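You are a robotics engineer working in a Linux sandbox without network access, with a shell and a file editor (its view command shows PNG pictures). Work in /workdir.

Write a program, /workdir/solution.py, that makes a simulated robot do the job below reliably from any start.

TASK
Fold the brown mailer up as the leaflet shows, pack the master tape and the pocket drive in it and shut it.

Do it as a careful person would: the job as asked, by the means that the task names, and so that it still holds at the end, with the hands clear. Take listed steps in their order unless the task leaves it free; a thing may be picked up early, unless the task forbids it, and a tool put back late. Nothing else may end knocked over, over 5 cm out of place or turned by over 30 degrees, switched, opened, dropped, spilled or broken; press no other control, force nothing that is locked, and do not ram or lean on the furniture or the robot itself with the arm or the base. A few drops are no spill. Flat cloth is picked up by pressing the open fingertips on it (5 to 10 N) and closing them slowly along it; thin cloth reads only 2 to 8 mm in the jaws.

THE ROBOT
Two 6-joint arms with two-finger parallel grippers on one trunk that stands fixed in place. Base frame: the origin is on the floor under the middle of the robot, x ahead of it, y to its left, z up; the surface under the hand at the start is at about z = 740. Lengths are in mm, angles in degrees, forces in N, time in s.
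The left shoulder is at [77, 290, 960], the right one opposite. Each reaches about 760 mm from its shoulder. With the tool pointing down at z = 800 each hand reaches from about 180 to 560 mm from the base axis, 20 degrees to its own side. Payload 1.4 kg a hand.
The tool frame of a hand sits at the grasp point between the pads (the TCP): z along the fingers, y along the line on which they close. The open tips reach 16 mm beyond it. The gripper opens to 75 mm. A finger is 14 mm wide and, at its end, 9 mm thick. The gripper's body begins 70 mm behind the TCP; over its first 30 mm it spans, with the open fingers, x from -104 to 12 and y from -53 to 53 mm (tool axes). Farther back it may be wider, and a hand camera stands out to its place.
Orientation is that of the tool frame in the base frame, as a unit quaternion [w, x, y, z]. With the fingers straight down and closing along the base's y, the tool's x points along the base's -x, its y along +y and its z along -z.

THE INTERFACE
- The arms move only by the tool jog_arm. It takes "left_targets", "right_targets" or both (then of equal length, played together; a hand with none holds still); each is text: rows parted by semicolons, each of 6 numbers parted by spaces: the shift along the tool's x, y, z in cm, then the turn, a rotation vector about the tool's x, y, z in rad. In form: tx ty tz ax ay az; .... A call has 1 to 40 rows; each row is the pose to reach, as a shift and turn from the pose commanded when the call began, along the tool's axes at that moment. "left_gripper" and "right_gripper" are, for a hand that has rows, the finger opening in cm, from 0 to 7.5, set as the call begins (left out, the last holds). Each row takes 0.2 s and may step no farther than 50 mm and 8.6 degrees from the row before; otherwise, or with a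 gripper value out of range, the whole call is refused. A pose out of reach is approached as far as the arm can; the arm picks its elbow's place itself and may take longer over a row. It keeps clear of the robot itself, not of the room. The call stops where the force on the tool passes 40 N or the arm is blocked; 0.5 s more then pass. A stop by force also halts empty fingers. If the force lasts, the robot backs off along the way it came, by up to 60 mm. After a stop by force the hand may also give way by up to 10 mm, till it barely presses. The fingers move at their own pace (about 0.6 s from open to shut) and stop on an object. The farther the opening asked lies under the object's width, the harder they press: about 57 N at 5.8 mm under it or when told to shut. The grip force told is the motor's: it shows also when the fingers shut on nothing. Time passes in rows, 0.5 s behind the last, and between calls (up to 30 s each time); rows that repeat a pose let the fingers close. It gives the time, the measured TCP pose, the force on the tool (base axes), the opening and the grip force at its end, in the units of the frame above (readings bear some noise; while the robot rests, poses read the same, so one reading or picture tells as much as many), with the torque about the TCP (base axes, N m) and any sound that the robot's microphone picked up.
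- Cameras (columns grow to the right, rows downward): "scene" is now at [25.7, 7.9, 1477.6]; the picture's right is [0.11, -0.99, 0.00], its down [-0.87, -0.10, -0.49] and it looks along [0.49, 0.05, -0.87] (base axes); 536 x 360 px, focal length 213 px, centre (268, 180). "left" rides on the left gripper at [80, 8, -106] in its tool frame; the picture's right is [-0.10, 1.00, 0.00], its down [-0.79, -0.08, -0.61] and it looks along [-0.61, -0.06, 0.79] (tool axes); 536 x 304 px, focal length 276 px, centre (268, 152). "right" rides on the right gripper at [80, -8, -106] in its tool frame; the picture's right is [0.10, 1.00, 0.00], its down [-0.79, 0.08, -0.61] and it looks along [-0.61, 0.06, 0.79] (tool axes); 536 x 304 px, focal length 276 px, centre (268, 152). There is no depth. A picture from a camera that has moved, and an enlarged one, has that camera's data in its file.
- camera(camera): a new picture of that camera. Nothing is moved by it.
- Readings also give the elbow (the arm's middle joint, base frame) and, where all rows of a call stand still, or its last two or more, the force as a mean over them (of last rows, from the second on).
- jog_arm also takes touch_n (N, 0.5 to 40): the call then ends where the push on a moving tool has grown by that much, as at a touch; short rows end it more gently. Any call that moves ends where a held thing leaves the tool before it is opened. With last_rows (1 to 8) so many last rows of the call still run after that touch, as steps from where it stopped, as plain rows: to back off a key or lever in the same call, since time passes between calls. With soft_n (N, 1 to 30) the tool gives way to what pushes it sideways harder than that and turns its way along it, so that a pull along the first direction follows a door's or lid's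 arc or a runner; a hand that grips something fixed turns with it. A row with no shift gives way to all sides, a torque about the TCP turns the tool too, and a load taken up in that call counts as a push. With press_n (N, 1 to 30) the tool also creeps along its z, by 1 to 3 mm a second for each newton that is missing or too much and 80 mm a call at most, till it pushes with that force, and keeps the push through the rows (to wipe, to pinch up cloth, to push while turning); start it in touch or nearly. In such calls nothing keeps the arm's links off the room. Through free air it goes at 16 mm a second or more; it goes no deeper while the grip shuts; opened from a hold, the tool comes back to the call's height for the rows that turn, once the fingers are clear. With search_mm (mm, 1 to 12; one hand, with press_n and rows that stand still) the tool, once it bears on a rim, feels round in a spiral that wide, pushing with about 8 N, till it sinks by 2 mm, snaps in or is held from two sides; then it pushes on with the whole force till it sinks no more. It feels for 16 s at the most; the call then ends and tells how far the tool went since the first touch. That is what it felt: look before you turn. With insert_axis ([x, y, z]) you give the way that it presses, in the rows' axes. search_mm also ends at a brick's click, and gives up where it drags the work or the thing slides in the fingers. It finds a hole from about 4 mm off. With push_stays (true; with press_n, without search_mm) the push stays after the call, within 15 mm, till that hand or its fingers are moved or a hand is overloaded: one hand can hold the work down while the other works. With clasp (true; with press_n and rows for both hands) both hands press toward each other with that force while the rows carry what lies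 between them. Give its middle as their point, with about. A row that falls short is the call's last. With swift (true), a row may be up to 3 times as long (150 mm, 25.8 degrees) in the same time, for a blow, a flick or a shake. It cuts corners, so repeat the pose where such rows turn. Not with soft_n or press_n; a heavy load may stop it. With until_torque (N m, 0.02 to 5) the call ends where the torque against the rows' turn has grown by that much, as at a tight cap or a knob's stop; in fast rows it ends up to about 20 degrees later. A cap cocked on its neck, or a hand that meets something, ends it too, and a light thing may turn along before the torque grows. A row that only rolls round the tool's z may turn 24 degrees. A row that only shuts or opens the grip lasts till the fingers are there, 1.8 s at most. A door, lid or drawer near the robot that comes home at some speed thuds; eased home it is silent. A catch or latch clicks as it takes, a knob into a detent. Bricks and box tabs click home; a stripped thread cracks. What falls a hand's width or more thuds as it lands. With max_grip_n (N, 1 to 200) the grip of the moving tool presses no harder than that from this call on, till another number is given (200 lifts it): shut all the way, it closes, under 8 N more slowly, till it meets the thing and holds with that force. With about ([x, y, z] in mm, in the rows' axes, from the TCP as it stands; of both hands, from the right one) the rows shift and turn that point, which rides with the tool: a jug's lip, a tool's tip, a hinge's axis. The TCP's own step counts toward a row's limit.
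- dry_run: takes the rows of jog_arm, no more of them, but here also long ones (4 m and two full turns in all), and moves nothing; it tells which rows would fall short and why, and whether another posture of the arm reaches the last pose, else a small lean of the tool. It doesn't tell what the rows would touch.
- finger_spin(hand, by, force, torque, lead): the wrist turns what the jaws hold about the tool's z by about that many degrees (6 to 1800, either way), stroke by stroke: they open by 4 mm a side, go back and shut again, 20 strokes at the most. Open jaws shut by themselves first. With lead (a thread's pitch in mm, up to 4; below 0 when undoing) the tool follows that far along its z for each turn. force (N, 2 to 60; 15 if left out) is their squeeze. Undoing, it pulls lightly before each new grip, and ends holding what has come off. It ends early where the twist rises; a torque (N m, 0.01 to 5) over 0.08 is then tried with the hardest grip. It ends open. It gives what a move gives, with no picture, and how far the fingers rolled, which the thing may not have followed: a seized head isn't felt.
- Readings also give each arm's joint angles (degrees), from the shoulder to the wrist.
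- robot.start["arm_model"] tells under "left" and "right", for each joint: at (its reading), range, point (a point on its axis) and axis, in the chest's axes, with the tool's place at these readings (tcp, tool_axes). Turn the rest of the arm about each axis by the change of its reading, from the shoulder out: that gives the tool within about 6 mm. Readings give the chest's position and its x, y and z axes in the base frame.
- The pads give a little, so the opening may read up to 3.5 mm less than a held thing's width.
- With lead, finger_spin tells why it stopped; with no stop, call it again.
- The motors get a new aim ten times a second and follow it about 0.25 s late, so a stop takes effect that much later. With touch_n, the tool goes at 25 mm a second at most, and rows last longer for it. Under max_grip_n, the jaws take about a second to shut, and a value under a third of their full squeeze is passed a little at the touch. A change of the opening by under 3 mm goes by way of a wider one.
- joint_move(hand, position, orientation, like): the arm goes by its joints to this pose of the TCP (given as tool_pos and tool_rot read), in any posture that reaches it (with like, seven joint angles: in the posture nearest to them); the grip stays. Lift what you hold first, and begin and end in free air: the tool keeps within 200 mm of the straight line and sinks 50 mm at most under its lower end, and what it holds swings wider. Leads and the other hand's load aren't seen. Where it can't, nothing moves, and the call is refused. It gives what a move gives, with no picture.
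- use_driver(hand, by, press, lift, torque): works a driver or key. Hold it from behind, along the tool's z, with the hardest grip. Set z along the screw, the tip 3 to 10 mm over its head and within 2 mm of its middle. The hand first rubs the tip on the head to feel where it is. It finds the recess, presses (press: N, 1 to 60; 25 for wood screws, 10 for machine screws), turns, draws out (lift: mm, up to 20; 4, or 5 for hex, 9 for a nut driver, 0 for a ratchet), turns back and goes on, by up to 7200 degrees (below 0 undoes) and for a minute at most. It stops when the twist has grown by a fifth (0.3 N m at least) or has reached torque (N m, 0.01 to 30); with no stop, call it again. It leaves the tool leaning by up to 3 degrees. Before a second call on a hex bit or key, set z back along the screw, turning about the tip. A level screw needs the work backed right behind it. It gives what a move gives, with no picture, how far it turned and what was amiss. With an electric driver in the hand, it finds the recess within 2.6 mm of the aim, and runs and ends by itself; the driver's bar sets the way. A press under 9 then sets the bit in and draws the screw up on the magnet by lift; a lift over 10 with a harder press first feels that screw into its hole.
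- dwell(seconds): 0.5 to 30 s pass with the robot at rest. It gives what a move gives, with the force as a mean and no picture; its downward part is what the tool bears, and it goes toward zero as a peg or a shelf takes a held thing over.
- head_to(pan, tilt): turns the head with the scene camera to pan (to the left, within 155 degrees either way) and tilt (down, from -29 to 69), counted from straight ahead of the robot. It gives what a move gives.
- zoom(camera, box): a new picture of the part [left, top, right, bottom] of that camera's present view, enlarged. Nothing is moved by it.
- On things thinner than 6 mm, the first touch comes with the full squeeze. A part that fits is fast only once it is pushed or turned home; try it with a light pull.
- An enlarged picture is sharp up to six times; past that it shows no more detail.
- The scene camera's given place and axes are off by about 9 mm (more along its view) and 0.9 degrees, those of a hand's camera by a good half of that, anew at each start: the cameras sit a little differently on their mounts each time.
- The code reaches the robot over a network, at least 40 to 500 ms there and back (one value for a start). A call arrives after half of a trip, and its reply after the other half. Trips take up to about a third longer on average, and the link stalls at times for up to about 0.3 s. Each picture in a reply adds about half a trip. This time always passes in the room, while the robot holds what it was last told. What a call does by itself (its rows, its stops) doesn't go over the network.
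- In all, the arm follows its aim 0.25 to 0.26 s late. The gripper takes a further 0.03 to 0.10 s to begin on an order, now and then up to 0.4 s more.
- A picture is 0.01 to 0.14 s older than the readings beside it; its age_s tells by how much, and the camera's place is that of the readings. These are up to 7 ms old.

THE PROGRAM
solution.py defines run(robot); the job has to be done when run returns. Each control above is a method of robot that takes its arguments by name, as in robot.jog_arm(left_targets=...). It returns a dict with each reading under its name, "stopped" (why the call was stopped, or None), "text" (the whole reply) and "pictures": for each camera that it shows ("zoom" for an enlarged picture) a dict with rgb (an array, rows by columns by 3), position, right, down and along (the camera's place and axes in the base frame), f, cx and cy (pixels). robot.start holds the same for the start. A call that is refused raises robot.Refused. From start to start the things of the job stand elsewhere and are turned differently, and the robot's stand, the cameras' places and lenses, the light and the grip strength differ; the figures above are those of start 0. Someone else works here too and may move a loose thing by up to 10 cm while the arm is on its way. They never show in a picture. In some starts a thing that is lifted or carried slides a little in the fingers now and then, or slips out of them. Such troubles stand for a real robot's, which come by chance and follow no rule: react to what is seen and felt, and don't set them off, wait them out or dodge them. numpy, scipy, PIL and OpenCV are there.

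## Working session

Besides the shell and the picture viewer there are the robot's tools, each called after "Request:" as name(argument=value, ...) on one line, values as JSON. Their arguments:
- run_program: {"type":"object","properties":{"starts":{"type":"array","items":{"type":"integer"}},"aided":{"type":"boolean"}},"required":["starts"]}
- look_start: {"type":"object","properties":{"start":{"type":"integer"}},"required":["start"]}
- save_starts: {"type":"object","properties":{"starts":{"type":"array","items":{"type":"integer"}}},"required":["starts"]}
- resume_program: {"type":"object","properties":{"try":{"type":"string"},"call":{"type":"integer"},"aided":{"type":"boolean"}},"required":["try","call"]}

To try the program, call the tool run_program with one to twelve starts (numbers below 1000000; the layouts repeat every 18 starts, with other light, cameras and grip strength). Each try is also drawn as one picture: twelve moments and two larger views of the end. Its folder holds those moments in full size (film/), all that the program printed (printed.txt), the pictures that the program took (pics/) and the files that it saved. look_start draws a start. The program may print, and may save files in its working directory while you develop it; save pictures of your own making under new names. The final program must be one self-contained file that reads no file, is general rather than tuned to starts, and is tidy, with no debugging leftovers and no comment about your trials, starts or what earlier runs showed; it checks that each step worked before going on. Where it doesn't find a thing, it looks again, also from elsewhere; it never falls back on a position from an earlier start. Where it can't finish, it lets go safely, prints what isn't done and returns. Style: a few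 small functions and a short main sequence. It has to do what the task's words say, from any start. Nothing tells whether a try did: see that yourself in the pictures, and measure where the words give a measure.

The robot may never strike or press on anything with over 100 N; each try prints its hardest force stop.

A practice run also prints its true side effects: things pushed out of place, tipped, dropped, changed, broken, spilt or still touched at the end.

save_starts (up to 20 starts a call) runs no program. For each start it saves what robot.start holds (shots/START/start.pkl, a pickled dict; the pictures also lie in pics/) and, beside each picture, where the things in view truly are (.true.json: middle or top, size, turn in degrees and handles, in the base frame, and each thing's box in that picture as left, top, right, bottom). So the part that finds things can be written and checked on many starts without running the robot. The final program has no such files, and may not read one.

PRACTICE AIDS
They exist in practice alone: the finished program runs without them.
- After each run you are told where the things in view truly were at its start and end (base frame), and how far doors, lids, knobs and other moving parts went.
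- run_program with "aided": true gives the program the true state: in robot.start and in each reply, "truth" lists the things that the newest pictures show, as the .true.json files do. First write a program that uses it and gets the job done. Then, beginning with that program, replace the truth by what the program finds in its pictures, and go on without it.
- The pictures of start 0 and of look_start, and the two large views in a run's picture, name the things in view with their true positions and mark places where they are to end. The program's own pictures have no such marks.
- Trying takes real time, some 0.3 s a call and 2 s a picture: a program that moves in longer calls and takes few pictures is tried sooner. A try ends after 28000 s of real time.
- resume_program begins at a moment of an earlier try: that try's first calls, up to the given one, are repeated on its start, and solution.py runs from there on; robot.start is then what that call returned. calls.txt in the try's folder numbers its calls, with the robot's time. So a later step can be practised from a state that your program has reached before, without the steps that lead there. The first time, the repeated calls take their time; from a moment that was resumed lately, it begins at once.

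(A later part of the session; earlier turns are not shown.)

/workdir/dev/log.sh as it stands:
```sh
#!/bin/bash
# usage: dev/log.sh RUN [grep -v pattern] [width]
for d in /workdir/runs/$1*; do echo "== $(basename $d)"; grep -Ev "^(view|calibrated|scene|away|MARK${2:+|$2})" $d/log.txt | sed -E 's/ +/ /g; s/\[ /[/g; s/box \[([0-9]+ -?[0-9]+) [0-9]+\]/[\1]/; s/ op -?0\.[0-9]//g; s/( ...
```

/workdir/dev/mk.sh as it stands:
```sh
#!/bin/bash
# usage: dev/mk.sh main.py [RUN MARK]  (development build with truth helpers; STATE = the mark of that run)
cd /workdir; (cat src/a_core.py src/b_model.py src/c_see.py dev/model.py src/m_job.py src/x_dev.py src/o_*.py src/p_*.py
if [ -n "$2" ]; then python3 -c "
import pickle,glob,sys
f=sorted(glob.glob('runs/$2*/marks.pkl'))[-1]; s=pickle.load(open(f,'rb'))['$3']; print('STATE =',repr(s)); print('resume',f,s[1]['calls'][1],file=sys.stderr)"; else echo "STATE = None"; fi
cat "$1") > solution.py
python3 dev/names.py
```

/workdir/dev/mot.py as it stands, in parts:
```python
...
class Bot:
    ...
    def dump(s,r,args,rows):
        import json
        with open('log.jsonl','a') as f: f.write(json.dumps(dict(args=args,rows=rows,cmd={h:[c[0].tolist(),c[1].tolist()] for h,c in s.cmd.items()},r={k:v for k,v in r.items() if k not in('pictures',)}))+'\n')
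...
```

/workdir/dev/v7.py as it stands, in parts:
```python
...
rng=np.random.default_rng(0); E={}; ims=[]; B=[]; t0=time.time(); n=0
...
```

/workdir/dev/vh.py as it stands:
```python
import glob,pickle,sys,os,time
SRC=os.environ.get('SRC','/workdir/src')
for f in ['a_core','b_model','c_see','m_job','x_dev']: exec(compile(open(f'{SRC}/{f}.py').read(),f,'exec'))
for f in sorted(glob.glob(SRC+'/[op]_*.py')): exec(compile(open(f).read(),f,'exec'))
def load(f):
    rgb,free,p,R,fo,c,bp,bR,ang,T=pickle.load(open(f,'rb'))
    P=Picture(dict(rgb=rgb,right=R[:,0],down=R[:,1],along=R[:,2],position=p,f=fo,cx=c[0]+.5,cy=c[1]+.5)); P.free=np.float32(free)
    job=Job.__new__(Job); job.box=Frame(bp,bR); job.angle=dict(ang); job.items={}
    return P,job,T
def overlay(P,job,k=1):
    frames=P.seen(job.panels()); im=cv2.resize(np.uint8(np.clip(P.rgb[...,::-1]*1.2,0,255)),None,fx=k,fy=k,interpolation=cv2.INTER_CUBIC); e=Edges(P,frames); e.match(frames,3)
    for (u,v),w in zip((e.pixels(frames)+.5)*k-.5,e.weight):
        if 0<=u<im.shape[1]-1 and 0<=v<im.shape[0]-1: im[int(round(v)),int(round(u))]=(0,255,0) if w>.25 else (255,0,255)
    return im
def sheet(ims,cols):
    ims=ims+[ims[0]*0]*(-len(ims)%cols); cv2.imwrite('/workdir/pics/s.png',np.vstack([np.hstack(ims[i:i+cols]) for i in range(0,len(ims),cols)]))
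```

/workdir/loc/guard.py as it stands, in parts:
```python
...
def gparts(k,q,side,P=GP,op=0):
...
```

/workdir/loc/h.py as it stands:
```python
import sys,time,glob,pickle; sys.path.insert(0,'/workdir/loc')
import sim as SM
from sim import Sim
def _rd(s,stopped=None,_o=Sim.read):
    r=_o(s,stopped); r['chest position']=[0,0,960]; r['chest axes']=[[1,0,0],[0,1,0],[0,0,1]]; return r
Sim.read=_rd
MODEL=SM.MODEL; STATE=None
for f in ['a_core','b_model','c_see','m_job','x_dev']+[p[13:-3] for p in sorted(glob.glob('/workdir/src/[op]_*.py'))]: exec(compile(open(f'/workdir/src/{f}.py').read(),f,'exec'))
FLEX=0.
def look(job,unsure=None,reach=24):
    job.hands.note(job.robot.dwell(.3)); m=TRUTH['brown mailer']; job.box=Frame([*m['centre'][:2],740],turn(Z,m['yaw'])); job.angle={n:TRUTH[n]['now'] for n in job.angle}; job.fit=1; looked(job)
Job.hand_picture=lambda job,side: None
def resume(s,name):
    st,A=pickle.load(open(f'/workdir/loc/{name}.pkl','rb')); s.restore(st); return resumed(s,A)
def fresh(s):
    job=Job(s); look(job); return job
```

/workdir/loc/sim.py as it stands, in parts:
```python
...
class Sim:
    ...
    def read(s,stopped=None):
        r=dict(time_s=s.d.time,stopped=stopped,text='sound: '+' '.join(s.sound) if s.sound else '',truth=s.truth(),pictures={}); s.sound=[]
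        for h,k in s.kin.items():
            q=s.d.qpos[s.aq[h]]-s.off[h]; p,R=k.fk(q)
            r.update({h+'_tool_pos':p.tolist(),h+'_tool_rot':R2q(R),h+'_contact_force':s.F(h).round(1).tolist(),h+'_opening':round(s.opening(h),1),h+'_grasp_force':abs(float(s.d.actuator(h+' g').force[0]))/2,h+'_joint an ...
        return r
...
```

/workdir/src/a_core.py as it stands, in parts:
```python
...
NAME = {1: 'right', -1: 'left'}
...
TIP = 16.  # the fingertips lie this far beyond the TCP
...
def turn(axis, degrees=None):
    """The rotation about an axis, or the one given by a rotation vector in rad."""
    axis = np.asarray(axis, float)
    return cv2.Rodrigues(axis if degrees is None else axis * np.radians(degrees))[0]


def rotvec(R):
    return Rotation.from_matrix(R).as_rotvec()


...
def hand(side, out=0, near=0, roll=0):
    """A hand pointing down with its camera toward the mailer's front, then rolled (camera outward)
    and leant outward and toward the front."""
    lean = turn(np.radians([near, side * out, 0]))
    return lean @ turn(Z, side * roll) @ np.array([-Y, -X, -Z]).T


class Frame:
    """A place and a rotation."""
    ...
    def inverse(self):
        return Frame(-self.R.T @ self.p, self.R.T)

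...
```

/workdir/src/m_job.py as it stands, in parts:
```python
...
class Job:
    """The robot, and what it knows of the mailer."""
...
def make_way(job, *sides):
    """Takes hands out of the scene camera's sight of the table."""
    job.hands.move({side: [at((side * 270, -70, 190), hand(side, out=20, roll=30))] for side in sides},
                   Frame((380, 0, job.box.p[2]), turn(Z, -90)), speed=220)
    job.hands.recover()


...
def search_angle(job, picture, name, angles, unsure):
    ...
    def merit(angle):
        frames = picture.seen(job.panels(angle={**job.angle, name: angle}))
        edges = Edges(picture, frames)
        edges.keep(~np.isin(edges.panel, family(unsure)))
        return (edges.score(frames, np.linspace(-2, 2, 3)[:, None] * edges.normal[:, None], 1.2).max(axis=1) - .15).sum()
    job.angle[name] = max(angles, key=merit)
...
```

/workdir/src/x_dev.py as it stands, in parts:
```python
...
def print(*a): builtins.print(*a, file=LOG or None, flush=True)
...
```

Request:
run_program(starts=[12,30,48], aided=true)

```text
start 12: the program crashed; ended at 276 s after 107 calls; force stops 0; side effects: none; picture: runs/043_start12/film.png
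truly, at the start (base frame, mm): brown mailer middle [378.0, 2.0, 741.0], turned -80.0 degrees; master tape middle [363.0, -278.0, 748.0], turned -73.0 degrees; brown mailer inside top [382.0, 3.0, 743.0], turned -80.0 degrees; pocket drive middle [552.0, -222.0, 748.0], turned 9.0 degrees; brown mailer left outer wall middle [358.0, 114.0, 741.0], turned to -0.0 degrees (shut 90.0, open 0.0); brown mailer left front ear middle [280.0, 89.0, 741.0], turned to -0.0 degrees (shut 90.0, open 0.0); brown mailer left wall top middle [352.0, 148.0, 741.0], turned to -0.0 degrees (shut 90.0, open 0.0); brown mailer left inner wall middle [346.0, 180.0, 741.0], turned to -0.0 degrees (shut 90.0, open 0.0); brown mailer front wall middle [298.0, -12.0, 741.0], turned to 0.0 degrees (shut 90.0, open 0.0); brown mailer left back ear middle [439.0, 117.0, 741.0], turned to 0.0 degrees (shut 90.0, open 0.0); brown mailer back wall middle [459.0, 17.0, 741.0], turned to -0.0 degrees (shut 90.0, open 0.0); brown mailer right inner wall middle [410.0, -176.0, 741.0], turned to -0.0 degrees (shut 90.0, open 0.0); brown mailer right front ear middle [317.0, -113.0, 741.0], turned to -0.0 degrees (shut 90.0, open 0.0); brown mailer right wall top middle [404.0, -143.0, 741.0], turned to -0.0 degrees (shut 90.0, open 0.0); brown mailer right outer wall middle [398.0, -110.0, 741.0], turned to -0.0 degrees (shut 90.0, open 0.0); brown mailer left lid wing middle [521.0, 124.0, 741.0], turned to 0.0 degrees (shut 90.0, open 0.0)
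truly, at the end (base frame, mm): brown mailer middle [367.0, 8.0, 742.0], turned -48.0 degrees; master tape middle [414.0, -323.0, 748.0], turned -99.0 degrees; brown mailer inside top [370.0, 11.0, 743.0], turned -48.0 degrees; brown mailer left lid wing middle [354.0, 120.0, 852.0], turned to 25.4 degrees (shut 90.0, open 0.0); brown mailer tuck flap middle [433.0, 67.0, 925.0], turned to -0.9 degrees (shut 90.0, open 0.0); brown mailer right inner wall middle [488.0, -127.0, 742.0], turned to 0.8 degrees (shut 90.0, open 0.0); brown mailer right front ear middle [392.0, -107.0, 770.0], turned to -6.5 degrees (shut 90.0, open 0.0); brown mailer right wall top middle [466.0, -102.0, 742.0], turned to -0.5 degrees (shut 90.0, open 0.0); brown mailer right lid wing middle [485.0, -13.0, 850.0], turned to 0.2 degrees (shut 90.0, open 0.0); brown mailer right outer wall middle [443.0, -77.0, 742.0], turned to 0.0 degrees (shut 90.0, open 0.0); brown mailer lid middle [422.0, 57.0, 850.0], turned to 1.3 degrees (shut 90.0, open 0.0); brown mailer right back ear middle [479.0, -30.0, 770.0], turned to -1.4 degrees (shut 90.0, open 0.0); brown mailer left back ear middle [342.0, 123.0, 770.0], turned to -1.4 degrees (shut 90.0, open 0.0); brown mailer back wall middle [410.0, 47.0, 771.0], turned to 77.8 degrees (shut 90.0, open 0.0); brown mailer front wall middle [326.0, -29.0, 771.0], turned to 82.3 degrees (shut 90.0, open 0.0); brown mailer left outer wall middle [291.0, 93.0, 742.0], turned to 0.1 degrees (shut 90.0, open 0.0)
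truly, parts that move: brown mailer left outer wall turns from 90 (shut) to 0 (open) degrees: -0 at the start, -0 to 0.1 on the way, 0.1 at the end; brown mailer left front ear turns from 90 (shut) to 0 (open) degrees: -0 at the start, -18.6 to -0 on the way, -7.2 at the end; brown mailer left wall top turns from 90 (shut) to 0 (open) degrees: -0 at the start, -0 to 0.6 on the way, 0.5 at the end; brown mailer left inner wall turns from 90 (shut) to 0 (open) degrees: -0 at the start, -0 to -0 on the way, -0 at the end; brown mailer front wall turns from 90 (shut) to 0 (open) degrees: 0 at the start, 0 to 144.9 on the way, 82.3 at the end; brown mailer left back ear turns from 90 (shut) to 0 (open) degrees: 0 at the start, -1.4 to 0.1 on the way, -1.4 at the end; brown mailer back wall turns from 90 (shut) to 0 (open) degrees: -0 at the start, -0 to 77.8 on the way, 77.8 at the end; brown mailer right inner wall turns from 90 (shut) to 0 (open) degrees: -0 at the start, -0 to 0.8 on the way, 0.8 at the end
Traceback (most recent call last):
  File "solution.py", line 1210, in run
    attempt(job, raise_back, {'back wall': (0, 100), 'left lid wing': (0, 50)}, lambda: job.angle['back wall'] > 70); mark(job, 'back')
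    ~~~~~~~^^^^^^^^^^^^^^^^^^^^^^^^^^^^^^^^^^^^^^^^^^^^^^^^^^^^^^^^^^^^^^^^^^^^^^^^^^^^^^^^^^^^^^^^^^^^^^^^^^^^^^^^^
  File "solution.py", line 1012, in attempt
    make_way(job, *NAME)
    ~~~~~~~~^^^^^^^^^^^^
  File "solution.py", line 658, in make_way
    job.hands.move({side: [at((side * 270, -70, 190), hand(side, out=20, roll=30))] for side in sides},
    ~~~~~~~~~~~~~~^^^^^^^^^^^^^^^^^^^^^^^^^^^^^^^^^^^^^^^^^^^^^^^^^^^^^^^^^^^^^^^^^^^^^^^^^^^^^^^^^^^^^
  File "solution.py", line 237, in move
    raise Failed('a move was cut short')
<run_path>.Failed: a move was cut short

start 30: the program crashed; ended at 457 s after 195 calls; force stops 0; side effects: mailer front is still touched; mailer right side is still touched; mailer right inner is still touched; picture: runs/043_start30/film.png
truly, at the start (base frame, mm): brown mailer middle [378.0, 2.0, 741.0], turned -80.0 degrees; master tape middle [363.0, -278.0, 748.0], turned -73.0 degrees; brown mailer inside top [382.0, 3.0, 743.0], turned -80.0 degrees; pocket drive middle [552.0, -222.0, 748.0], turned 9.0 degrees; green synth lead middle [378.0, 412.0, 743.0]; red synth lead middle [378.0, 501.0, 743.0]; green plug middle [473.0, 433.0, 746.0], turned -90.0 degrees; red plug middle [473.0, 480.0, 746.0], turned -90.0 degrees; green plug middle [473.0, 391.0, 746.0], turned -90.0 degrees; red plug middle [473.0, 522.0, 746.0], turned -90.0 degrees; brown mailer right inner wall middle [410.0, -176.0, 741.0], turned to -0.0 degrees (shut 90.0, open 0.0); white plug middle [474.0, 569.0, 746.0], turned -90.0 degrees; brown mailer right front ear middle [317.0, -113.0, 741.0], turned to -0.0 degrees (shut 90.0, open 0.0); brown mailer right wall top middle [404.0, -143.0, 741.0], turned to -0.0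 degrees (shut 90.0, open 0.0); brown mailer right outer wall middle [398.0, -110.0, 741.0], turned to -0.0 degrees (shut 90.0, open 0.0); brown mailer right back ear middle [475.0, -84.0, 741.0], turned to 0.0 degrees (shut 90.0, open 0.0)
truly, at the end (base frame, mm): brown mailer middle [362.0, 29.0, 741.0], turned -89.0 degrees; brown mailer inside top [366.0, 29.0, 743.0], turned -89.0 degrees; brown mailer right outer wall middle [364.0, -54.0, 772.0], turned to 90.4 degrees (shut 90.0, open 0.0); brown mailer right inner wall middle [364.0, -45.0, 777.0], turned to 123.5 degrees (shut 90.0, open 0.0); brown mailer right front ear middle [335.0, -51.0, 770.0], turned to 90.0 degrees (shut 90.0, open 0.0); brown mailer right wall top middle [364.0, -51.0, 805.0], turned to 50.2 degrees (shut 90.0, open 0.0); brown mailer left front ear middle [332.0, 106.0, 770.0], turned to 97.8 degrees (shut 90.0, open 0.0); brown mailer right back ear middle [400.0, -50.0, 775.0], turned to 89.9 degrees (shut 90.0, open 0.0); brown mailer front wall middle [311.0, 28.0, 772.0], turned to 90.6 degrees (shut 90.0, open 0.0); brown mailer left outer wall middle [360.0, 143.0, 742.0], turned to 0.4 degrees (shut 90.0, open 0.0); brown mailer left back ear middle [397.0, 112.0, 775.0], turned to 85.3 degrees (shut 90.0, open 0.0); brown mailer back wall middle [421.0, 30.0, 771.0], turned to 76.1 degrees (shut 90.0, open 0.0); brown mailer left wall top middle [360.0, 177.0, 742.0], turned to 0.4 degrees (shut 90.0, open 0.0); brown mailer right lid wing middle [442.0, -63.0, 849.0], turned to 0.1 degrees (shut 90.0, open 0.0); brown mailer lid middle [440.0, 31.0, 849.0], turned to 0.7 degrees (shut 90.0, open 0.0); brown mailer left lid wing middle [434.0, 125.0, 850.0], turned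 to 10.7 degrees (shut 90.0, open 0.0)
truly, parts that move: brown mailer right inner wall turns from 90 (shut) to 0 (open) degrees: -0 at the start, -0.1 to 123.8 on the way, 123.5 at the end; brown mailer right front ear turns from 90 (shut) to 0 (open) degrees: -0 at the start, -21.3 to 170.4 on the way, 90 at the end; brown mailer right wall top turns from 90 (shut) to 0 (open) degrees: -0 at the start, -0.6 to 66.9 on the way, 50.2 at the end; brown mailer right outer wall turns from 90 (shut) to 0 (open) degrees: -0 at the start, -0 to 90.6 on the way, 90.4 at the end; brown mailer right back ear turns from 90 (shut) to 0 (open) degrees: 0 at the start, -1.7 to 134.5 on the way, 89.9 at the end; brown mailer left inner wall turns from 90 (shut) to 0 (open) degrees: -0 at the start, -0 to -0 on the way, -0 at the end; brown mailer left wall top turns from 90 (shut) to 0 (open) degrees: -0 at the start, -0 to 0.5 on the way, 0.4 at the end; brown mailer left outer wall turns from 90 (shut) to 0 (open) degrees: -0 at the start, -0 to 1 on the way, 0.4 at the end
Traceback (most recent call last):
  File "solution.py", line 1224, in run
    if job.hands.clicks == before: stroke('stroke')
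                                   ~~~~~~^^^^^^^^^^
  File "solution.py", line 1222, in stroke
    job.go(side, at((side * 80, 0, 20), R, -24 * Z), speed=30, max_grip_n=11); report(job, tag + ' clicks %d' % job.hands.clicks, names, side)
    ~~~~~~^^^^^^^^^^^^^^^^^^^^^^^^^^^^^^^^^^^^^^^^^^^^^^^^^^^^^^^^^^^^^^^^^^^
  File "solution.py", line 524, in go
    return self.hands.move({side: way}, self.box, **options)
           ~~~~~~~~~~~~~~~^^^^^^^^^^^^^^^^^^^^^^^^^^^^^^^^^^
  File "solution.py", line 237, in move
    raise Failed('a move was cut short')
<run_path>.Failed: a move was cut short

start 48: the program crashed; ended at 321 s after 147 calls; force stops 0; side effects: none; picture: runs/043_start48/film.png
truly, at the start (base frame, mm): brown mailer middle [378.0, 2.0, 741.0], turned -80.0 degrees; master tape middle [363.0, -278.0, 748.0], turned -73.0 degrees; brown mailer inside top [382.0, 3.0, 743.0], turned -80.0 degrees; pocket drive middle [552.0, -222.0, 748.0], turned 9.0 degrees; brown mailer right inner wall middle [410.0, -176.0, 741.0], turned to -0.0 degrees (shut 90.0, open 0.0); brown mailer right wall top middle [404.0, -143.0, 741.0], turned to -0.0 degrees (shut 90.0, open 0.0); brown mailer right outer wall middle [398.0, -110.0, 741.0], turned to -0.0 degrees (shut 90.0, open 0.0); brown mailer right front ear middle [317.0, -113.0, 741.0], turned to -0.0 degrees (shut 90.0, open 0.0); brown mailer left front ear middle [280.0, 89.0, 741.0], turned to -0.0 degrees (shut 90.0, open 0.0); brown mailer front wall middle [298.0, -12.0, 741.0], turned to 0.0 degrees (shut 90.0, open 0.0); brown mailer left outer wall middle [358.0, 114.0, 741.0], turned to -0.0 degrees (shut 90.0, open 0.0); brown mailer left wall top middle [352.0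, 148.0, 741.0], turned to -0.0 degrees (shut 90.0, open 0.0); brown mailer right back ear middle [475.0, -84.0, 741.0], turned to 0.0 degrees (shut 90.0, open 0.0); brown mailer left inner wall middle [346.0, 180.0, 741.0], turned to -0.0 degrees (shut 90.0, open 0.0); brown mailer left back ear middle [439.0, 117.0, 741.0], turned to 0.0 degrees (shut 90.0, open 0.0); brown mailer back wall middle [459.0, 17.0, 741.0], turned to -0.0 degrees (shut 90.0, open 0.0)
truly, at the end (base frame, mm): brown mailer middle [371.0, 24.0, 741.0], turned -91.0 degrees; master tape middle [340.0, -409.0, 748.0], turned -74.0 degrees; brown mailer inside top [375.0, 24.0, 743.0], turned -91.0 degrees; pocket drive middle [472.0, -405.0, 748.0], turned 8.0 degrees; brown mailer left inner wall middle [374.0, 205.0, 743.0], turned to -0.0 degrees (shut 90.0, open 0.0); brown mailer left front ear middle [316.0, 127.0, 770.0], turned to -6.4 degrees (shut 90.0, open 0.0); brown mailer left wall top middle [373.0, 172.0, 742.0], turned to 0.5 degrees (shut 90.0, open 0.0); brown mailer left lid wing middle [461.0, 115.0, 847.0], turned to 22.8 degrees (shut 90.0, open 0.0); brown mailer right inner wall middle [367.0, -157.0, 742.0], turned to 0.3 degrees (shut 90.0, open 0.0); brown mailer left outer wall middle [373.0, 138.0, 742.0], turned to 0.7 degrees (shut 90.0, open 0.0); green synth lead middle [378.0, 412.0, 743.0]; brown mailer left back ear middle [436.0, 126.0, 768.0], turned to -1.2 degrees (shut 90.0, open 0.0); brown mailer right wall top middle [368.0, -124.0, 742.0], turned to -0.2 degrees (shut 90.0, open 0.0); brown mailer right lid wing middle [465.0, -72.0, 843.0], turned to 0.1 degrees (shut 90.0, open 0.0); brown mailer right outer wall middle [369.0, -90.0,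 742.0], turned to 0.2 degrees (shut 90.0, open 0.0); green plug middle [473.0, 391.0, 746.0], turned -90.0 degrees
truly, parts that move: brown mailer right inner wall turns from 90 (shut) to 0 (open) degrees: -0 at the start, -0 to 0.3 on the way, 0.3 at the end; brown mailer right wall top turns from 90 (shut) to 0 (open) degrees: -0 at the start, -0.2 to 0.2 on the way, -0.2 at the end; brown mailer right outer wall turns from 90 (shut) to 0 (open) degrees: -0 at the start, -0.1 to 0.3 on the way, 0.2 at the end; brown mailer right front ear turns from 90 (shut) to 0 (open) degrees: -0 at the start, -19 to 170.4 on the way, 101.1 at the end; brown mailer left front ear turns from 90 (shut) to 0 (open) degrees: -0 at the start, -19 to -0 on the way, -6.4 at the end; brown mailer front wall turns from 90 (shut) to 0 (open) degrees: 0 at the start, 0 to 145.1 on the way, 85.6 at the end; brown mailer left outer wall turns from 90 (shut) to 0 (open) degrees: -0 at the start, -0 to 0.9 on the way, 0.7 at the end; brown mailer left wall top turns from 90 (shut) to 0 (open) degrees: -0 at the start, -0 to 0.5 on the way, 0.5 at the end
Traceback (most recent call last):
  File "solution.py", line 1214, in run
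    attempt(job, lambda job: fold_ears(job, side), ears, lambda: min(job.angle[n] for n in ears) > 68, 2); mark(job, 'ears' + NAME[side])
    ~~~~~~~^^^^^^^^^^^^^^^^^^^^^^^^^^^^^^^^^^^^^^^^^^^^^^^^^^^^^^^^^^^^^^^^^^^^^^^^^^^^^^^^^^^^^^^^^^^^^^
  File "solution.py", line 1016, in attempt
    raise Failed('the %s did not fold' % ' and the '.join(unsure))
<run_path>.Failed: the right back ear and the right front ear did not fold
```

```bash
cd /workdir; dev/log.sh 043_start12 'touch|dragged' 250 | tail -22 ; dev/log.sh 043_start30 'touch|dragged|item|slid' 210 | tail -42;  dev/log.sh 043_start48 'touch|dragged|item|slid' 230 | tail -22
```

```text
look #31 fit 0.99 box [372 3 740] -79 err [-5 1] 0 tilt 0 
VAR 0 /workdir/runs/043_start12
item master tape [363.0, -278.0, 748] -73 0 False
slid master tape #37 t=86 [378 2] -80/0 R [386 -120 3] F [-0 0 0]
item pocket drive [552.0, -222.0, 748] 9 0 False
slid pocket drive #44 t=101 [378 2] -80/0 R [416 16 16] F [1 -1 -7]
look #52 fit 0.98 box [368 12 740] -52 err [-5 1] 0 tilt 0 
look #58 fit 0.98 box [361 10 740] -49 err [-4 1] -0 tilt 0 
lift #65 t=153 [368 9] -49/0 fw=46 R [29 -100 40 ] F [0 7 -1] L [1 20 2] F [0 -3 -16]
look #69 fit 0.99 box [362 10 740] -48 err [-5 1] 0 tilt 0 fw=22(19)
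over #75 t=187 [368 9] -49/0 fw=145 l=0 llw=0 R [27 -9 31] F [0 5 -10] L [-7 61 2] F [0 -2 -14]
rest #76 t=190 [368 9] -49/0 fw=86 l=0 llw=0 R [24 -85 76] F [0 -1 3] L [-7 61 2] F [0 -2 -14]
look #79 fit 0.98 box [362 10 740] -48 err [-5 1] 0 tilt 0 fw=84(86)
look #83 fit 0.99 box [362 10 740] -48 err [-5 1] 0 tilt 0 fw=83(86)
lift #87 t=220 [368 9] -49/0 bw=4 L [-84 119 108] F [0 -0 1] R [-19 4 5] F [-0 2 -17]
look #90 fit 0.98 box [362 10 740] -48 err [-5 1] 0 tilt 0 fw=83(86)
lift #94 t=236 [368 9] -49/0 bw=42 L [-87 146 113] F [1 -5 -1] R [-19 3 5] F [-0 2 -17]
look #97 fit 0.92 box [362 10 740] -48 err [-5 1] 0 tilt 0 fw=83(86) bw=9(11)
 TEXT#103 left hand out of reach, approached as far as the arm can: row 14 (row 14: the arm would meet the robot's body; short by 6 mm and 0 degrees)
over #104 t=268 [367 8] -48/0 bw=11? l=9 llw=38 L [-96 -53 70] F [7 -1 -11] R [143 0 2] F [-0 -0 -17] LIMIT {'right': (17, [20.0, 79.0, 19.0, 88.0, 70.0, -23])}
rest #105 t=270 [367 8] -48/0 bw=78 l=1 llw=25 L [-91 134 162] F [1 0 -2] R [143 0 2] F [-0 -0 -17]
 TEXT#107 right hand out of reach, approached as far as the arm can: row 2 (row 2: joint 4 at its end (1 is at the shoulder); short by 7 mm and 2 degrees)
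over #75 t=177 [369 16] -48/0 fw=146 l=0 llw=0 R [27 -9 30] F [0 5 -10 ] L [-8 62 1] F [0 -2 -14]
rest #76 t=179 [369 16] -48/0 fw=86 l=0 llw=0 R [26 -88 77] F [0 -0 1] L [-8 62 1] F [0 -2 -14]
look #79 fit 0.96 box [361 11 740] -47 err [-7 -4] 0 tilt 0 fw=84(86)
look #83 fit 0.96 box [361 11 740] -47 err [-7 -4] 0 tilt 0 fw=84(86)
lift #87 t=207 [369 16] -48/0 bw=3 L [-84 117 108 ] F [0 -0 1] R [-17 6 5] F [-0 2 -17]
look #90 fit 0.95 box [361 11 740] -47 err [-7 -4] 0 tilt 0 fw=84(86)
lift #94 t=222 [369 16] -48/0 bw=42 L [-88 147 112] F [1 -5 -0] R [-17 6 5] F [-0 2 -17]
look #97 fit 0.91 box [361 11 740] -47 err [-7 -4] 0 tilt 0 fw=83(86) bw=9(11)
 TEXT#103 left hand out of reach, approached as far as the arm can: row 14 (row 14: the arm would meet the robot's body; short by 6 mm and 0 degrees)
over #104 t=253 [368 16] -48/0 bw=12? l=9 llw=37 L [-95 -53 70] F [7 -1 -11] R [141 -2 3] F [-0 -1 -17] LIMIT {'right': (1, [21.0, 87.0, 14.0, 88.0, 70.0, -22])}
rest #105 t=256 [368 16] -48/0 bw=72 l=0 llw=24 L [-91 133 160] F [1 0 -2] R [141 -2 3] F [-0 -1 -17]
look #110 fit 0.97 box [361 11 740] -47 err [-7 -5] 0 tilt 0 fw=81(84?) bw=72(72?) llw=24(24)
carried #115 t=278 [373 30] -90/0 L [-26 -51 34] F [0 -0 0] op 2.6
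look #121 fit 0.98 box [366 25 740] -89 err [-6 -4] 0 tilt 0 fw=83(86?) bw=71(71?) llw=24(24)
grip #125 t=295 [374 30] -90/0 fw=91 L [-50 -53 33] F [-0 0 -14] op 2.7
ear #128 t=308 [374 31] -90/0 rbe=134 fw=91 bw=63 R [58 38 26] F [-2 1 -1 ] L [-50 -53 33] F [-0 0 -14] op 2.7
rest #129 t=310 [374 31] -90/0 rbe=77 fw=91 bw=65 R [121 20 95] F [1 -0 1] L [-50 -53 33] F [-0 0 -14] op 2.7
ear #132 t=323 [373 31] -90/0 rfe=170 fw=91 bw=65 R [54 -31 17] F [-1 -1 -0] L [-51 -53 33] F [0 0 -15] op 2.7
rest #133 t=326 [373 31] -90/0 rfe=98 fw=91 bw=65 R [120 -17 89 ] F [0 -0 0] L [-51 -53 33] F [0 0 -15] op 2.7
look #139 fit 0.95 box [365 25 740] -90 err [-7 -5] -0 tilt 0 fw=85(86?) bw=66(65?) rfe=99(98?) rbe=77(77?) llw=24(24)
grip #143 t=345 [374 32] -90/0 fw=90 R [49 -49 35] F [-0 -0 -16] op 2.6
ear #146 t=357 [373 31] -90/0 lbe=149 fw=91 bw=67 L [-59 43 28] F [2 0 -0] R [49 -49 35] F [-0 -0 -16] op 2.6
rest #147 t=360 [373 31] -90/0 lbe=86 fw=91 bw=67 L [-121 21 96] F [-1 -1 1] R [49 -49 35] F [-0 -0 -16] op 2.6
ear #150 t=373 [373 31] -90/0 lfe=170 fw=91 bw=67 L [-53 -30 18] F [1 -1 -1] R [49 -49 35] F [-0 -0 -16] op 2.6
rest #151 t=376 [373 31] -90/0 lfe=98 fw=91 bw=67 L [-121 -17 85 ] F [-1 -1 2] R [49 -49 35] F [-0 -0 -16] op 2.6
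look #157 fit 0.98 box [366 26 740] -89 err [-6 -4] 0 tilt 0 fw=85(86?) bw=67(67?) rfe=98(98?) rbe=77(77?) lfe=98(98) lbe=86(85) llw=25(24)
look #167 fit 0.97 box [355 24 740] -88 err [-7 -4] 0 tilt 0 fw=84(86?) bw=78(78?) rfe=98(98?) rbe=77(76?) lfe=99(98) lbe=86(85) llw=17(11)
held #171 t=416 [363 29] -89/0 fw=90 bw=77 l=1 L [-43 -53 33] F [0 0 -15] op 2 LIMIT {'left': (7, [1.0, 50.0, 59.0, 88.0, 34.0, -86])}
look #172 fit 0.96 box [355 24 740] -88 err [-7 -4] 0 tilt 0 fw=89(90) bw=78(77) rfe=98(98) rbe=76(76) lfe=99(98) lbe=86(85) llw=17(11)
lift #176 t=427 [363 29] -89/0 row=42 R [159 -25 99] F [-2 -0 -0] L [-43 -54 33] F [0 0 -15] op 2.5
look #179 fit 0.97 box [356 24 740] -88 err [-6 -4] 0 tilt 0 fw=89(91) bw=78(77) rfe=98(98) rbe=76(76) row=9(14) rwt=9(-0?) lfe=99(98) lbe=86(85) llw=17(11)
roll 35 31 #181 t=438 [363 29] -89/0 row=42 rwt=12 riw=12 fw=91 bw=77 R [197 -12 72] F [-1 0 -1] op 62.0
roll 76 31 #182 t=440 [363 30] -89/0 row=88 rwt=4 riw=3 fw=91 bw=74 R [121 -3 97] F [-1 1 -2] op 62.1
roll 90 61 #183 t=442 [363 30] -89/0 row=91 rwt=40 riw=20 fw=91 bw=74 R [84 -2 77] F [-2 1 -3] op 62.1
roll 90 106 #184 t=443 [363 30] -88/0 row=89 rwt=67 riw=49 fw=91 bw=74 R [76 -1 49] F [-0 1 -4] op 62.3
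roll 90 152 #185 t=444 [363 30] -89/0 row=88 rwt=63 riw=86 fw=91 bw=74 R [85 -0 32] F [2 1 -5] op 62.5
shut46 clicks 0 #186 t=446 [363 30] -89/0 row=88 rwt=59 riw=91 fw=91 bw=74 R [75 -1 29] F [1 0 -2] op 45.6
shut32 clicks 0 #187 t=447 [363 30] -89/0 row=89 rwt=58 riw=96 fw=91 bw=74 R [72 -1 29] F [1 1 -3] op 31.8
shut22 clicks 0 #189 t=448 [363 30] -89/0 row=89 rwt=55 riw=105 fw=91 bw=74 R [72 -0 29] F [1 1 -5] op 22.3
shut14 clicks 0 #190 t=450 [363 30] -89/0 row=90 rwt=55 riw=114 fw=91 bw=75 R [75 -0 28] F [0 2 -7] op 15.3
shut0 clicks 0 #192 t=451 [363 30] -88/0 row=90 rwt=56 riw=123 fw=91 bw=75 R [78 -0 28] F [-0 2 -7] op 7.9
 TEXT#195 right hand out of reach, approached as far as the arm can: row 5 (row 5: the arm would meet the robot's body; short by 22 mm and 4 degrees)
look #73 fit 0.97 box [366 11 740] -51 err [-4 1] -0 tilt 0 fw=82(85?)
look #77 fit 0.96 box [366 11 740] -51 err [-4 1] -0 tilt 0 fw=82(85)
lift #81 t=176 [371 10] -51/0 bw=3 L [-84 118 108] F [0 -0 0] R [-17 6 5 ] F [-0 2 -18 ]
look #84 fit 0.97 box [366 12 740] -51 err [-4 2 ] -0 tilt 0 fw=82(85)
lift #88 t=190 [371 10] -51/0 bw=42 L [-88 146 113] F [1 -5 -1] R [-17 6 5 ] F [-0 2 -18 ]
look #91 fit 0.92 box [366 12 740] -51 err [-4 2] 0 tilt 0 fw=82(85) bw=11(10)
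 TEXT#97 left hand out of reach, approached as far as the arm can: row 14 (row 14: the arm would meet the robot's body; short by 6 mm and 0 degrees)
over #98 t=218 [371 10] -51/0 bw=11? l=10 llw=35 L [-95 -53 70] F [7 -0 -11 ] R [142 1 2] F [-0 -0 -17] LIMIT {'right': (44, [20.0, 76.0, 16.0, 88.0, 69.0, -20])}
rest #99 t=220 [371 10] -51/0 bw=76 l=1 llw=23 L [-90 131 162] F [1 0 -2] R [142 1 2] F [-0 -0 -17]
look #104 fit 0.97 box [366 11 740] -50 err [-4 1] 0 tilt 0 fw=81(84?) bw=77(76?) llw=23(23)
carried #109 t=238 [369 23] -90/0 L [-27 -51 35] F [0 -0 0] op 2.6
look #115 fit 0.97 box [365 24 740] -89 err [-3 1] 0 tilt 0 fw=83(85?) bw=74(74?) rfe=-6(-6) lfe=-4(-6) llw=23(23)
grip #119 t=254 [370 23] -90/0 fw=90 L [-49 -53 33] F [0 0 -14] op 2.5
ear #122 t=265 [370 23] -90/0 rbe=138 fw=91 bw=65 R [60 39 25] F [-2 1 -1] L [-49 -53 33] F [0 0 -14] op 2.5
rest #123 t=267 [370 23] -90/0 rbe=78 fw=91 bw=66 R [122 18 92] F [0 -0 0] L [-49 -53 33] F [0 0 -14] op 2.5
ear #126 t=280 [370 24] -91/0 rfe=170 fw=91 bw=66 R [56 -30 18] F [-3 -1 -2] L [-50 -52 33] F [0 0 -15] op 2.5
rest #127 t=282 [370 24] -91/0 rfe=97 fw=91 bw=66 R [121 -17 86] F [1 -0 2] L [-50 -53 33] F [0 0 -15] op 2.5
look #133 fit 0.90 box [366 26 740] -90 err [-4 2] -0 tilt 0 fw=84(86?) bw=66(66?) rbe=78(78?) lfe=-6(-6) llw=23(23)
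grip #137 t=300 [371 24] -91/0 fw=90 L [-48 -53 33] F [0 0 -14] op 2.3
ear #140 t=311 [371 24] -91/0 rfe=170 fw=90 bw=66 R [51 -29 20] F [-1 -1 -1] L [-49 -53 34] F [0 0 -14] op 2.3
rest #141 t=313 [370 24] -91/0 rfe=101 fw=90 bw=66 R [122 -17 86] F [1 -0 1] L [-49 -53 34] F [0 0 -14] op 2.3
look #147 fit 0.93 box [366 25 740] -90 err [-4 1] 0 tilt 0 fw=84(86?) bw=66(66?) rbe=79(78?) lfe=-6(-6) llw=24(23)
```

```bash
cd /workdir; cat loc/guard.py; grep -h "TEXT" runs/043_start12/log.txt runs/043_start30/log.txt| cut -c1-330; cat > dev/v9.py <<'E'
exec(open('/workdir/dev/vh.py').read())
ims=[]
for f in sys.argv[1:]:
    P,job,T=load(f); ims.append(cv2.resize(np.uint8(np.clip(P.rgb[...,::-1]*1.2,0,255)),None,fx=1.4,fy=1.4,interpolation=cv2.INTER_CUBIC)); ims.append(overlay(P,job,1.4))
sheet(ims,2)
E
python3 dev/v9.py runs/043_start48/look133.pkl
```

```text
"""Model of the robot's self-collision guard (commanded poses)."""
import numpy as np
_n=1500; _i=np.arange(_n)+.5; _z=1-2*_i/_n; _a=np.pi*(1+5**.5)*_i
DIRS=np.c_[np.sqrt(1-_z*_z)*np.cos(_a),np.sqrt(1-_z*_z)*np.sin(_a),_z].astype('f')
GP={'px': 33.0, 'py': 55.0, 'pz': 87.0, 'cx': 63.0, 'cy': 27.0, 'mr': 26.0, 'j5r': 39.0, 'j5l': 49.0, 'j4r': 23.0, 'j4l': 42.0, 'j4a': 74.0, 'j4b': 63.0, 'br': 37.0, 'fo': -7.0, 'fr': 36.0, 'cam': 14.0, 'cz': 90.0, 'm': -4.0}
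def gparts(k,q,side,P=GP,op=0):
    from sim import boxv,cylv,rot
    R=np.eye(3);t=np.zeros(3);L=[]
    for pt,ax,a in zip(k.pt,k.ax,q-k.at):
        r=rot(ax,a); t=t+R@(pt-r@pt); R=R@r; L.append((R,t))
    W=lambda i,V:np.array(V)@L[i][0].T+L[i][1]; T=lambda V:W(5,np.array(V,float)@k.R0.T+k.tcp); o=op/2
    return {'carr':T(boxv(-44-P['cx'],-44+P['cx'],-P['cy']-o,P['cy']+o,-95,-P['cz'])),'plate':T(boxv(-44-P['px'],-44+P['px'],-P['py'],P['py'],-100,-P['pz'])),
     'motor':T(cylv((-44,0,-100),(-44,0,-195),P['mr'])),'cam':T(boxv(85-P['cam'],85+P['cam'],8*side-P['cam'],8*side+P['cam'],-116-P['cam'],-116+P['cam'])),'stalk':T(boxv(0,75,8*side-5,8*side+5,-125,-115)),
     'fore':W(2,cylv(k.pt[2]+np.cross(k.ax[2],(k.pt[3]-k.pt[2])/252)*P['fo'],k.pt[3],P['fr'])),'j4':W(3,cylv(k.pt[3]-k.ax[3]*P['j4a'],k.pt[3]+k.ax[3]*P['j4b'],P['j4r'])),
     'j5':W(3,np.r_[cylv(k.pt[4],k.pt[4]-k.ax[4]*P['j5l']*np.sign(k.ax[4]@(k.pt[5]-k.pt[4])),P['j5r']),cylv(k.pt[3]-k.ax[3]*P['j4l'],k.pt[3]+k.ax[3]*P['j4l'],P['br'])])}
def gdist(kin,ql,qr,P=GP,ops=(0,0)):
    A=gparts(kin['left'],ql,1,P,ops[0]);B=gparts(kin['right'],qr,-1,P,ops[1])
    a=np.array([(v.astype('f')@DIRS.T).min(0) for v in A.values()]);b=np.array([(v.astype('f')@DIRS.T).max(0) for v in B.values()])
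    D=(a[:,None]-b[None]).max(2); i,j=np.unravel_index(D.argmin(),D.shape)
    return float(D[i,j])-P['m'],list(A)[i]+'/'+list(B)[j]
  TEXT#103 left hand out of reach, approached as far as the arm can: row 14 (row 14: the arm would meet the robot's body; short by 6.0 mm and 0.0 degrees)
  TEXT#107 right hand out of reach, approached as far as the arm can: row 2 (row 2: joint 4 at its end (1 is at the shoulder); short by 7.0 mm and 2.0 degrees)
  TEXT#103 left hand out of reach, approached as far as the arm can: row 14 (row 14: the arm would meet the robot's body; short by 6.0 mm and 0.0 degrees)
  TEXT#195 right hand out of reach, approached as far as the arm can: row 5 (row 5: the arm would meet the robot's body; short by 22.0 mm and 4.0 degrees)
```

View /workdir/pics/s.png

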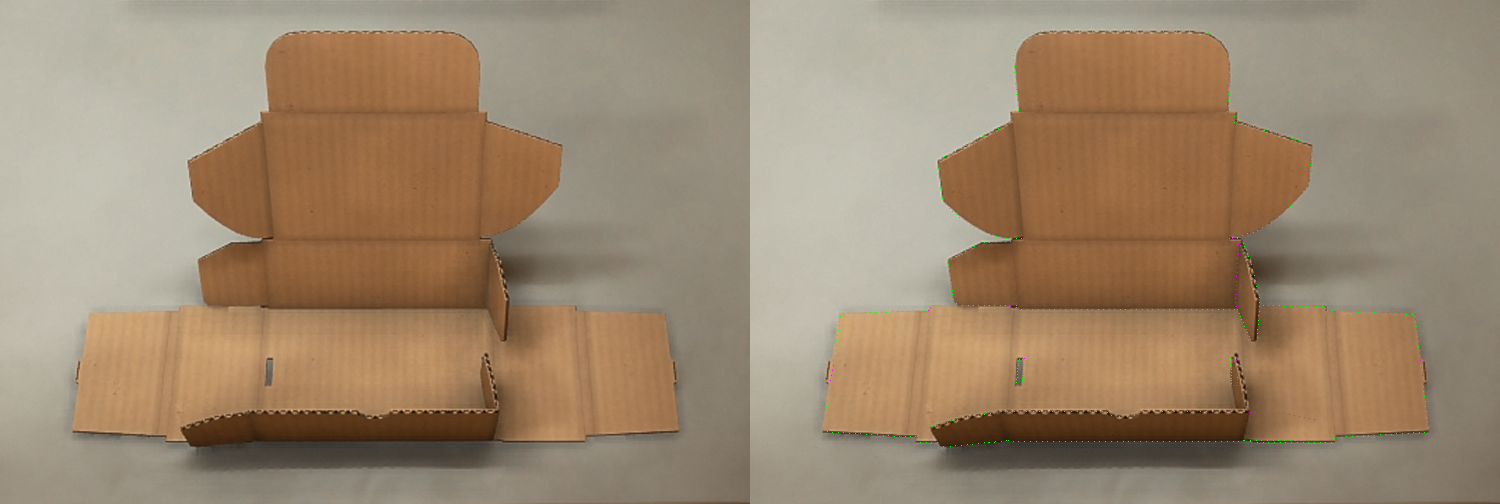

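```bash
cd /workdir; cat > dev/m15.py <<'E'
def run(robot):
    job = Job(robot); make_way(job, 1, -1); out = []; rng = np.random.default_rng(1)
    for i in range(90):
        side = 1 if i % 2 else -1; arm = job.hands.arm[side]
        st = (rng.uniform(-10, 45), rng.uniform(0, 55), rng.uniform(-60, 100)); y, z = -side * rng.uniform(-20, 200), rng.uniform(690, 860)
        R = turn(Z, -90) @ hand(side, *st); xs = np.arange(450, 170, -7.)
        poses = [Frame((x, y, z), R) for x in xs]
        steps = [(arm.sent @ Frame(-TIP * Z)).inverse() @ p @ Frame(-TIP * Z) for p in poses]
        try: r = robot.dry_run(**{arm.name + '_targets': '; '.join('%.3f %.3f %.3f %.5f %.5f %.5f' % (*s.p / 10, *rotvec(s.R)) for s in steps)})
        except Exception as e: print(e); continue
        out.append((side, R, y, z, xs, r['text']))
    pickle.dump(out, open('dry.pkl', 'wb'))
E
dev/mk.sh dev/m15.py; sed -i 's/max(axis=1) - .15).sum()/max(axis=1) - KP_).sum()/' src/m_job.py; for k in .15 .5; do E="KP_=$k" python3 dev/v7.py 043 040_start12 036 & done; wait
```

```text
undefined: none
043_start30/look172.pkl fit 0.97  lfe=104(98)
043_start30/look172.pkl fit 0.97  lfe=104(98)
040_start12/look148.pkl fit 0.94  rfe=-1(92)
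036_start12/look100.pkl fit 0.85  fw=93(82)
036_start12/look100.pkl fit 0.85  fw=93(82)
fw 31 median -1.5 rms 2.6 max 10
bw 10 median -0.2 rms 0.5 max 1
xlw 21 median 0.1 rms 1.1 max 2
xfe 14 median 0.4 rms 2.3 max 6
xbe 9 median 0.1 rms 2.0 max 4
xow 2 median -0.6 rms 0.9 max 1
box mean [-0.02, 0.0, -0.0, 0.97] sd [0.2, 0.19, 0.09, 0.02] min fit 0.85 1.6 s each
fw 31 median -1.5 rms 2.7 max 10
bw 10 median -0.2 rms 0.5 max 1
xlw 21 median 0.1 rms 1.1 max 2
xfe 14 median 0.4 rms 24.9 max 93
xbe 9 median 0.1 rms 2.0 max 4
xow 2 median -0.3 rms 0.5 max 1
box mean [-0.02, 0.0, -0.0, 0.97] sd [0.2, 0.19, 0.09, 0.02] min fit 0.85 1.7 s each
```

Request:
run_program(starts=[12])

```text
start 12: the program ran to its end; ended at 41 s after 93 calls; force stops 0; side effects: none; picture: runs/044_start12/film.png
truly, at the start (base frame, mm): brown mailer middle [378.0, 2.0, 741.0], turned -80.0 degrees; master tape middle [363.0, -278.0, 748.0], turned -73.0 degrees; brown mailer inside top [382.0, 3.0, 743.0], turned -80.0 degrees; pocket drive middle [552.0, -222.0, 748.0], turned 9.0 degrees; brown mailer left outer wall middle [358.0, 114.0, 741.0], turned to -0.0 degrees (shut 90.0, open 0.0); brown mailer left front ear middle [280.0, 89.0, 741.0], turned to -0.0 degrees (shut 90.0, open 0.0); brown mailer left wall top middle [352.0, 148.0, 741.0], turned to -0.0 degrees (shut 90.0, open 0.0); brown mailer left inner wall middle [346.0, 180.0, 741.0], turned to -0.0 degrees (shut 90.0, open 0.0); brown mailer front wall middle [298.0, -12.0, 741.0], turned to 0.0 degrees (shut 90.0, open 0.0); brown mailer left back ear middle [439.0, 117.0, 741.0], turned to 0.0 degrees (shut 90.0, open 0.0); brown mailer back wall middle [459.0, 17.0, 741.0], turned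 to -0.0 degrees (shut 90.0, open 0.0); brown mailer right inner wall middle [410.0, -176.0, 741.0], turned to -0.0 degrees (shut 90.0, open 0.0); brown mailer right front ear middle [317.0, -113.0, 741.0], turned to -0.0 degrees (shut 90.0, open 0.0); brown mailer right wall top middle [404.0, -143.0, 741.0], turned to -0.0 degrees (shut 90.0, open 0.0); brown mailer right outer wall middle [398.0, -110.0, 741.0], turned to -0.0 degrees (shut 90.0, open 0.0); brown mailer left lid wing middle [521.0, 124.0, 741.0], turned to 0.0 degrees (shut 90.0, open 0.0)
truly, at the end (base frame, mm): brown mailer middle [378.0, 2.0, 741.0], turned -80.0 degrees; master tape middle [363.0, -278.0, 748.0], turned -73.0 degrees; brown mailer inside top [382.0, 3.0, 743.0], turned -80.0 degrees; pocket drive middle [552.0, -222.0, 748.0], turned 9.0 degrees; brown mailer left inner wall middle [346.0, 180.0, 741.0], turned to -0.0 degrees (shut 90.0, open 0.0); brown mailer left wall top middle [352.0, 148.0, 741.0], turned to -0.0 degrees (shut 90.0, open 0.0); brown mailer right inner wall middle [410.0, -176.0, 741.0], turned to -0.0 degrees (shut 90.0, open 0.0); green synth lead middle [378.0, 412.0, 743.0]; brown mailer right wall top middle [404.0, -143.0, 741.0], turned to -0.0 degrees (shut 90.0, open 0.0); brown mailer right front ear middle [317.0, -113.0, 741.0], turned to -0.0 degrees (shut 90.0, open 0.0); brown mailer left outer wall middle [358.0, 114.0, 741.0], turned to -0.0 degrees (shut 90.0, open 0.0); brown mailer left front ear middle [280.0, 89.0, 741.0], turned to -0.0 degrees (shut 90.0, open 0.0); brown mailer right outer wall middle [398.0, -110.0, 741.0], turned to -0.0 degrees (shut 90.0, open 0.0); green plug middle [473.0, 391.0, 746.0], turned -90.0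 degrees; brown mailer left back ear middle [439.0, 117.0, 741.0], turned to 0.0 degrees (shut 90.0, open 0.0); green plug middle [473.0, 433.0, 746.0], turned -90.0 degrees
truly, parts that move: brown mailer left outer wall turns from 90 (shut) to 0 (open) degrees: -0 at the start, -0 to -0 on the way, -0 at the end; brown mailer left front ear turns from 90 (shut) to 0 (open) degrees: -0 at the start, -0 to -0 on the way, -0 at the end; brown mailer left wall top turns from 90 (shut) to 0 (open) degrees: -0 at the start, -0 to -0 on the way, -0 at the end; brown mailer left inner wall turns from 90 (shut) to 0 (open) degrees: -0 at the start, -0 to -0 on the way, -0 at the end; brown mailer front wall turns from 90 (shut) to 0 (open) degrees: 0 at the start, 0 to 0 on the way, 0 at the end; brown mailer left back ear turns from 90 (shut) to 0 (open) degrees: 0 at the start, 0 to 0 on the way, 0 at the end; brown mailer back wall turns from 90 (shut) to 0 (open) degrees: -0 at the start, -0 to -0 on the way, -0 at the end; brown mailer right inner wall turns from 90 (shut) to 0 (open) degrees: -0 at the start, -0 to -0 on the way, -0 at the end
```

```bash
cd /workdir; sed -i 's/ - KP_).sum()/ - .5).sum()/' src/m_job.py; cat > loc/g3.py <<'E'
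exec(open('/workdir/loc/h.py').read())
import re, guard
D=pickle.load(open('/workdir/runs/044_start12/dry.pkl','rb')); print(D[0][5][:700])
kin={h:SM.Kin(MODEL[h]) for h in('left','right')}; rows=[]
for side,R,y,z,xs,t in D:
    m=re.search(r"row (\d+): the arm would meet the robot's body",t)
    if not m: continue
    i=int(m.group(1))-1; k=kin[NAME[side]]; x=xs[i]+3.5
    q=np.radians([10,50,50,60,60,0])
    for xx in np.linspace(450,x,8): q,e=k.ik(np.array([xx,y,z])-16*R[:,2],R,q)
    P=guard.gparts(k,q,-side); rows.append((side,x,y,z,P))
    lo={n:v[v[:,0].argmin()].round().astype(int).tolist() for n,v in P.items()}; best=sorted(lo.items(),key=lambda kv:kv[1][0])[:3]
    if len(rows)<24: print(side,round(x),round(y),round(z),best)
pickle.dump(rows,open('/workdir/loc/body.pkl','wb')); print(len(rows))
E
python3 loc/g3.py
```

```text
left hand would fall short: row 16, 17, 18, 19, 20, 21, 22, 23, 24, 25, 26, 27, 28, 29, 30, 31, 32, 33, 34, 35, 36, 37, 38, 39, 40 (row 16: joint 4 at its end (1 is at the shoulder); short by 9.0 mm and 0.0 degrees; no clear posture reaches the last pose from here)
1 306 -101 695 [('j4', [112, -150, 900]), ('j5', [118, -174, 897]), ('cam', [134, -126, 723])]
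-1 314 153 742 [('cam', [157, 197, 811]), ('fore', [159, 279, 1197]), ('j5', [177, 231, 948])]
1 278 -25 735 [('fore', [145, -189, 1172]), ('cam', [162, -62, 861]), ('stalk', [187, -68, 858])]
-1 244 196 853 [('fore', [-25, 310, 1183]), ('cam', [116, 285, 937]), ('stalk', [142, 285, 938])]
1 202 -15 855 [('fore', [9, -324, 1213]), ('cam', [43, -67, 918]), ('j4', [65, -152, 1057])]
-1 216 151 794 [('fore', [37, 291, 1208]), ('cam', [121, 251, 905]), ('stalk', [146, 242, 905])]
1 244 -81 701 [('cam', [146, -202, 785]), ('stalk', [172, -197, 783]), ('fore', [190, -209, 1168])]
-1 314 37 833 [('fore', [55, 248, 1220]), ('j4', [100, 112, 1018]), ('j5', [118, 142, 1014])]
1 244 -13 829 [('fore', [50, -238, 1218]), ('j4', [94, -61, 1069]), ('j5', [108, -82, 1070])]
-1 320 157 723 [('j5', [133, 239, 890]), ('j4', [138, 205, 894]), ('fore', [146, 280, 916])]
1 292 -173 770 [('fore', [85, -189, 1206]), ('j4', [87, -128, 969]), ('j5', [98, -150, 971])]
-1 202 138 832 [('fore', [53, 259, 1220]), ('cam', [124, 215, 971]), ('stalk', [148, 204, 967])]
1 202 -157 854 [('fore', [7, -309, 1213]), ('cam', [97, -232, 974]), ('stalk', [121, -222, 975])]
-1 258 73 790 [('fore', [72, 187, 1204]), ('j4', [99, 26, 1023]), ('j5', [123, 52, 1020])]
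1 258 -162 841 [('fore', [40, -261, 1220]), ('j4', [81, -98, 1048]), ('j5', [95, -119, 1045])]
-1 222 27 831 [('fore', [43, 263, 1220]), ('j4', [105, 85, 1078]), ('j5', [125, 113, 1079])]
1 320 -63 744 [('fore', [108, -167, 1193]), ('j4', [134, -75, 970]), ('j5', [144, -99, 973])]
-1 286 -19 735 [('fore', [150, 183, 1169]), ('cam', [164, 45, 845]), ('stalk', [189, 51, 841])]
1 208 -64 813 [('fore', [63, -238, 1218]), ('cam', [117, -155, 933]), ('stalk', [141, -146, 933])]
-1 244 119 828 [('fore', [-6, 327, 1208]), ('j4', [78, 162, 1058]), ('j5', [94, 193, 1058])]
1 314 -199 731 [('fore', [132, -282, 1205]), ('cam', [155, -189, 812]), ('j5', [174, -227, 968])]
-1 194 148 809 [('fore', [37, 292, 1206]), ('cam', [84, 147, 948]), ('stalk', [110, 146, 945])]
1 300 -126 768 [('fore', [109, -230, 1197]), ('cam', [155, -127, 869]), ('stalk', [180, -132, 874])]
85
```

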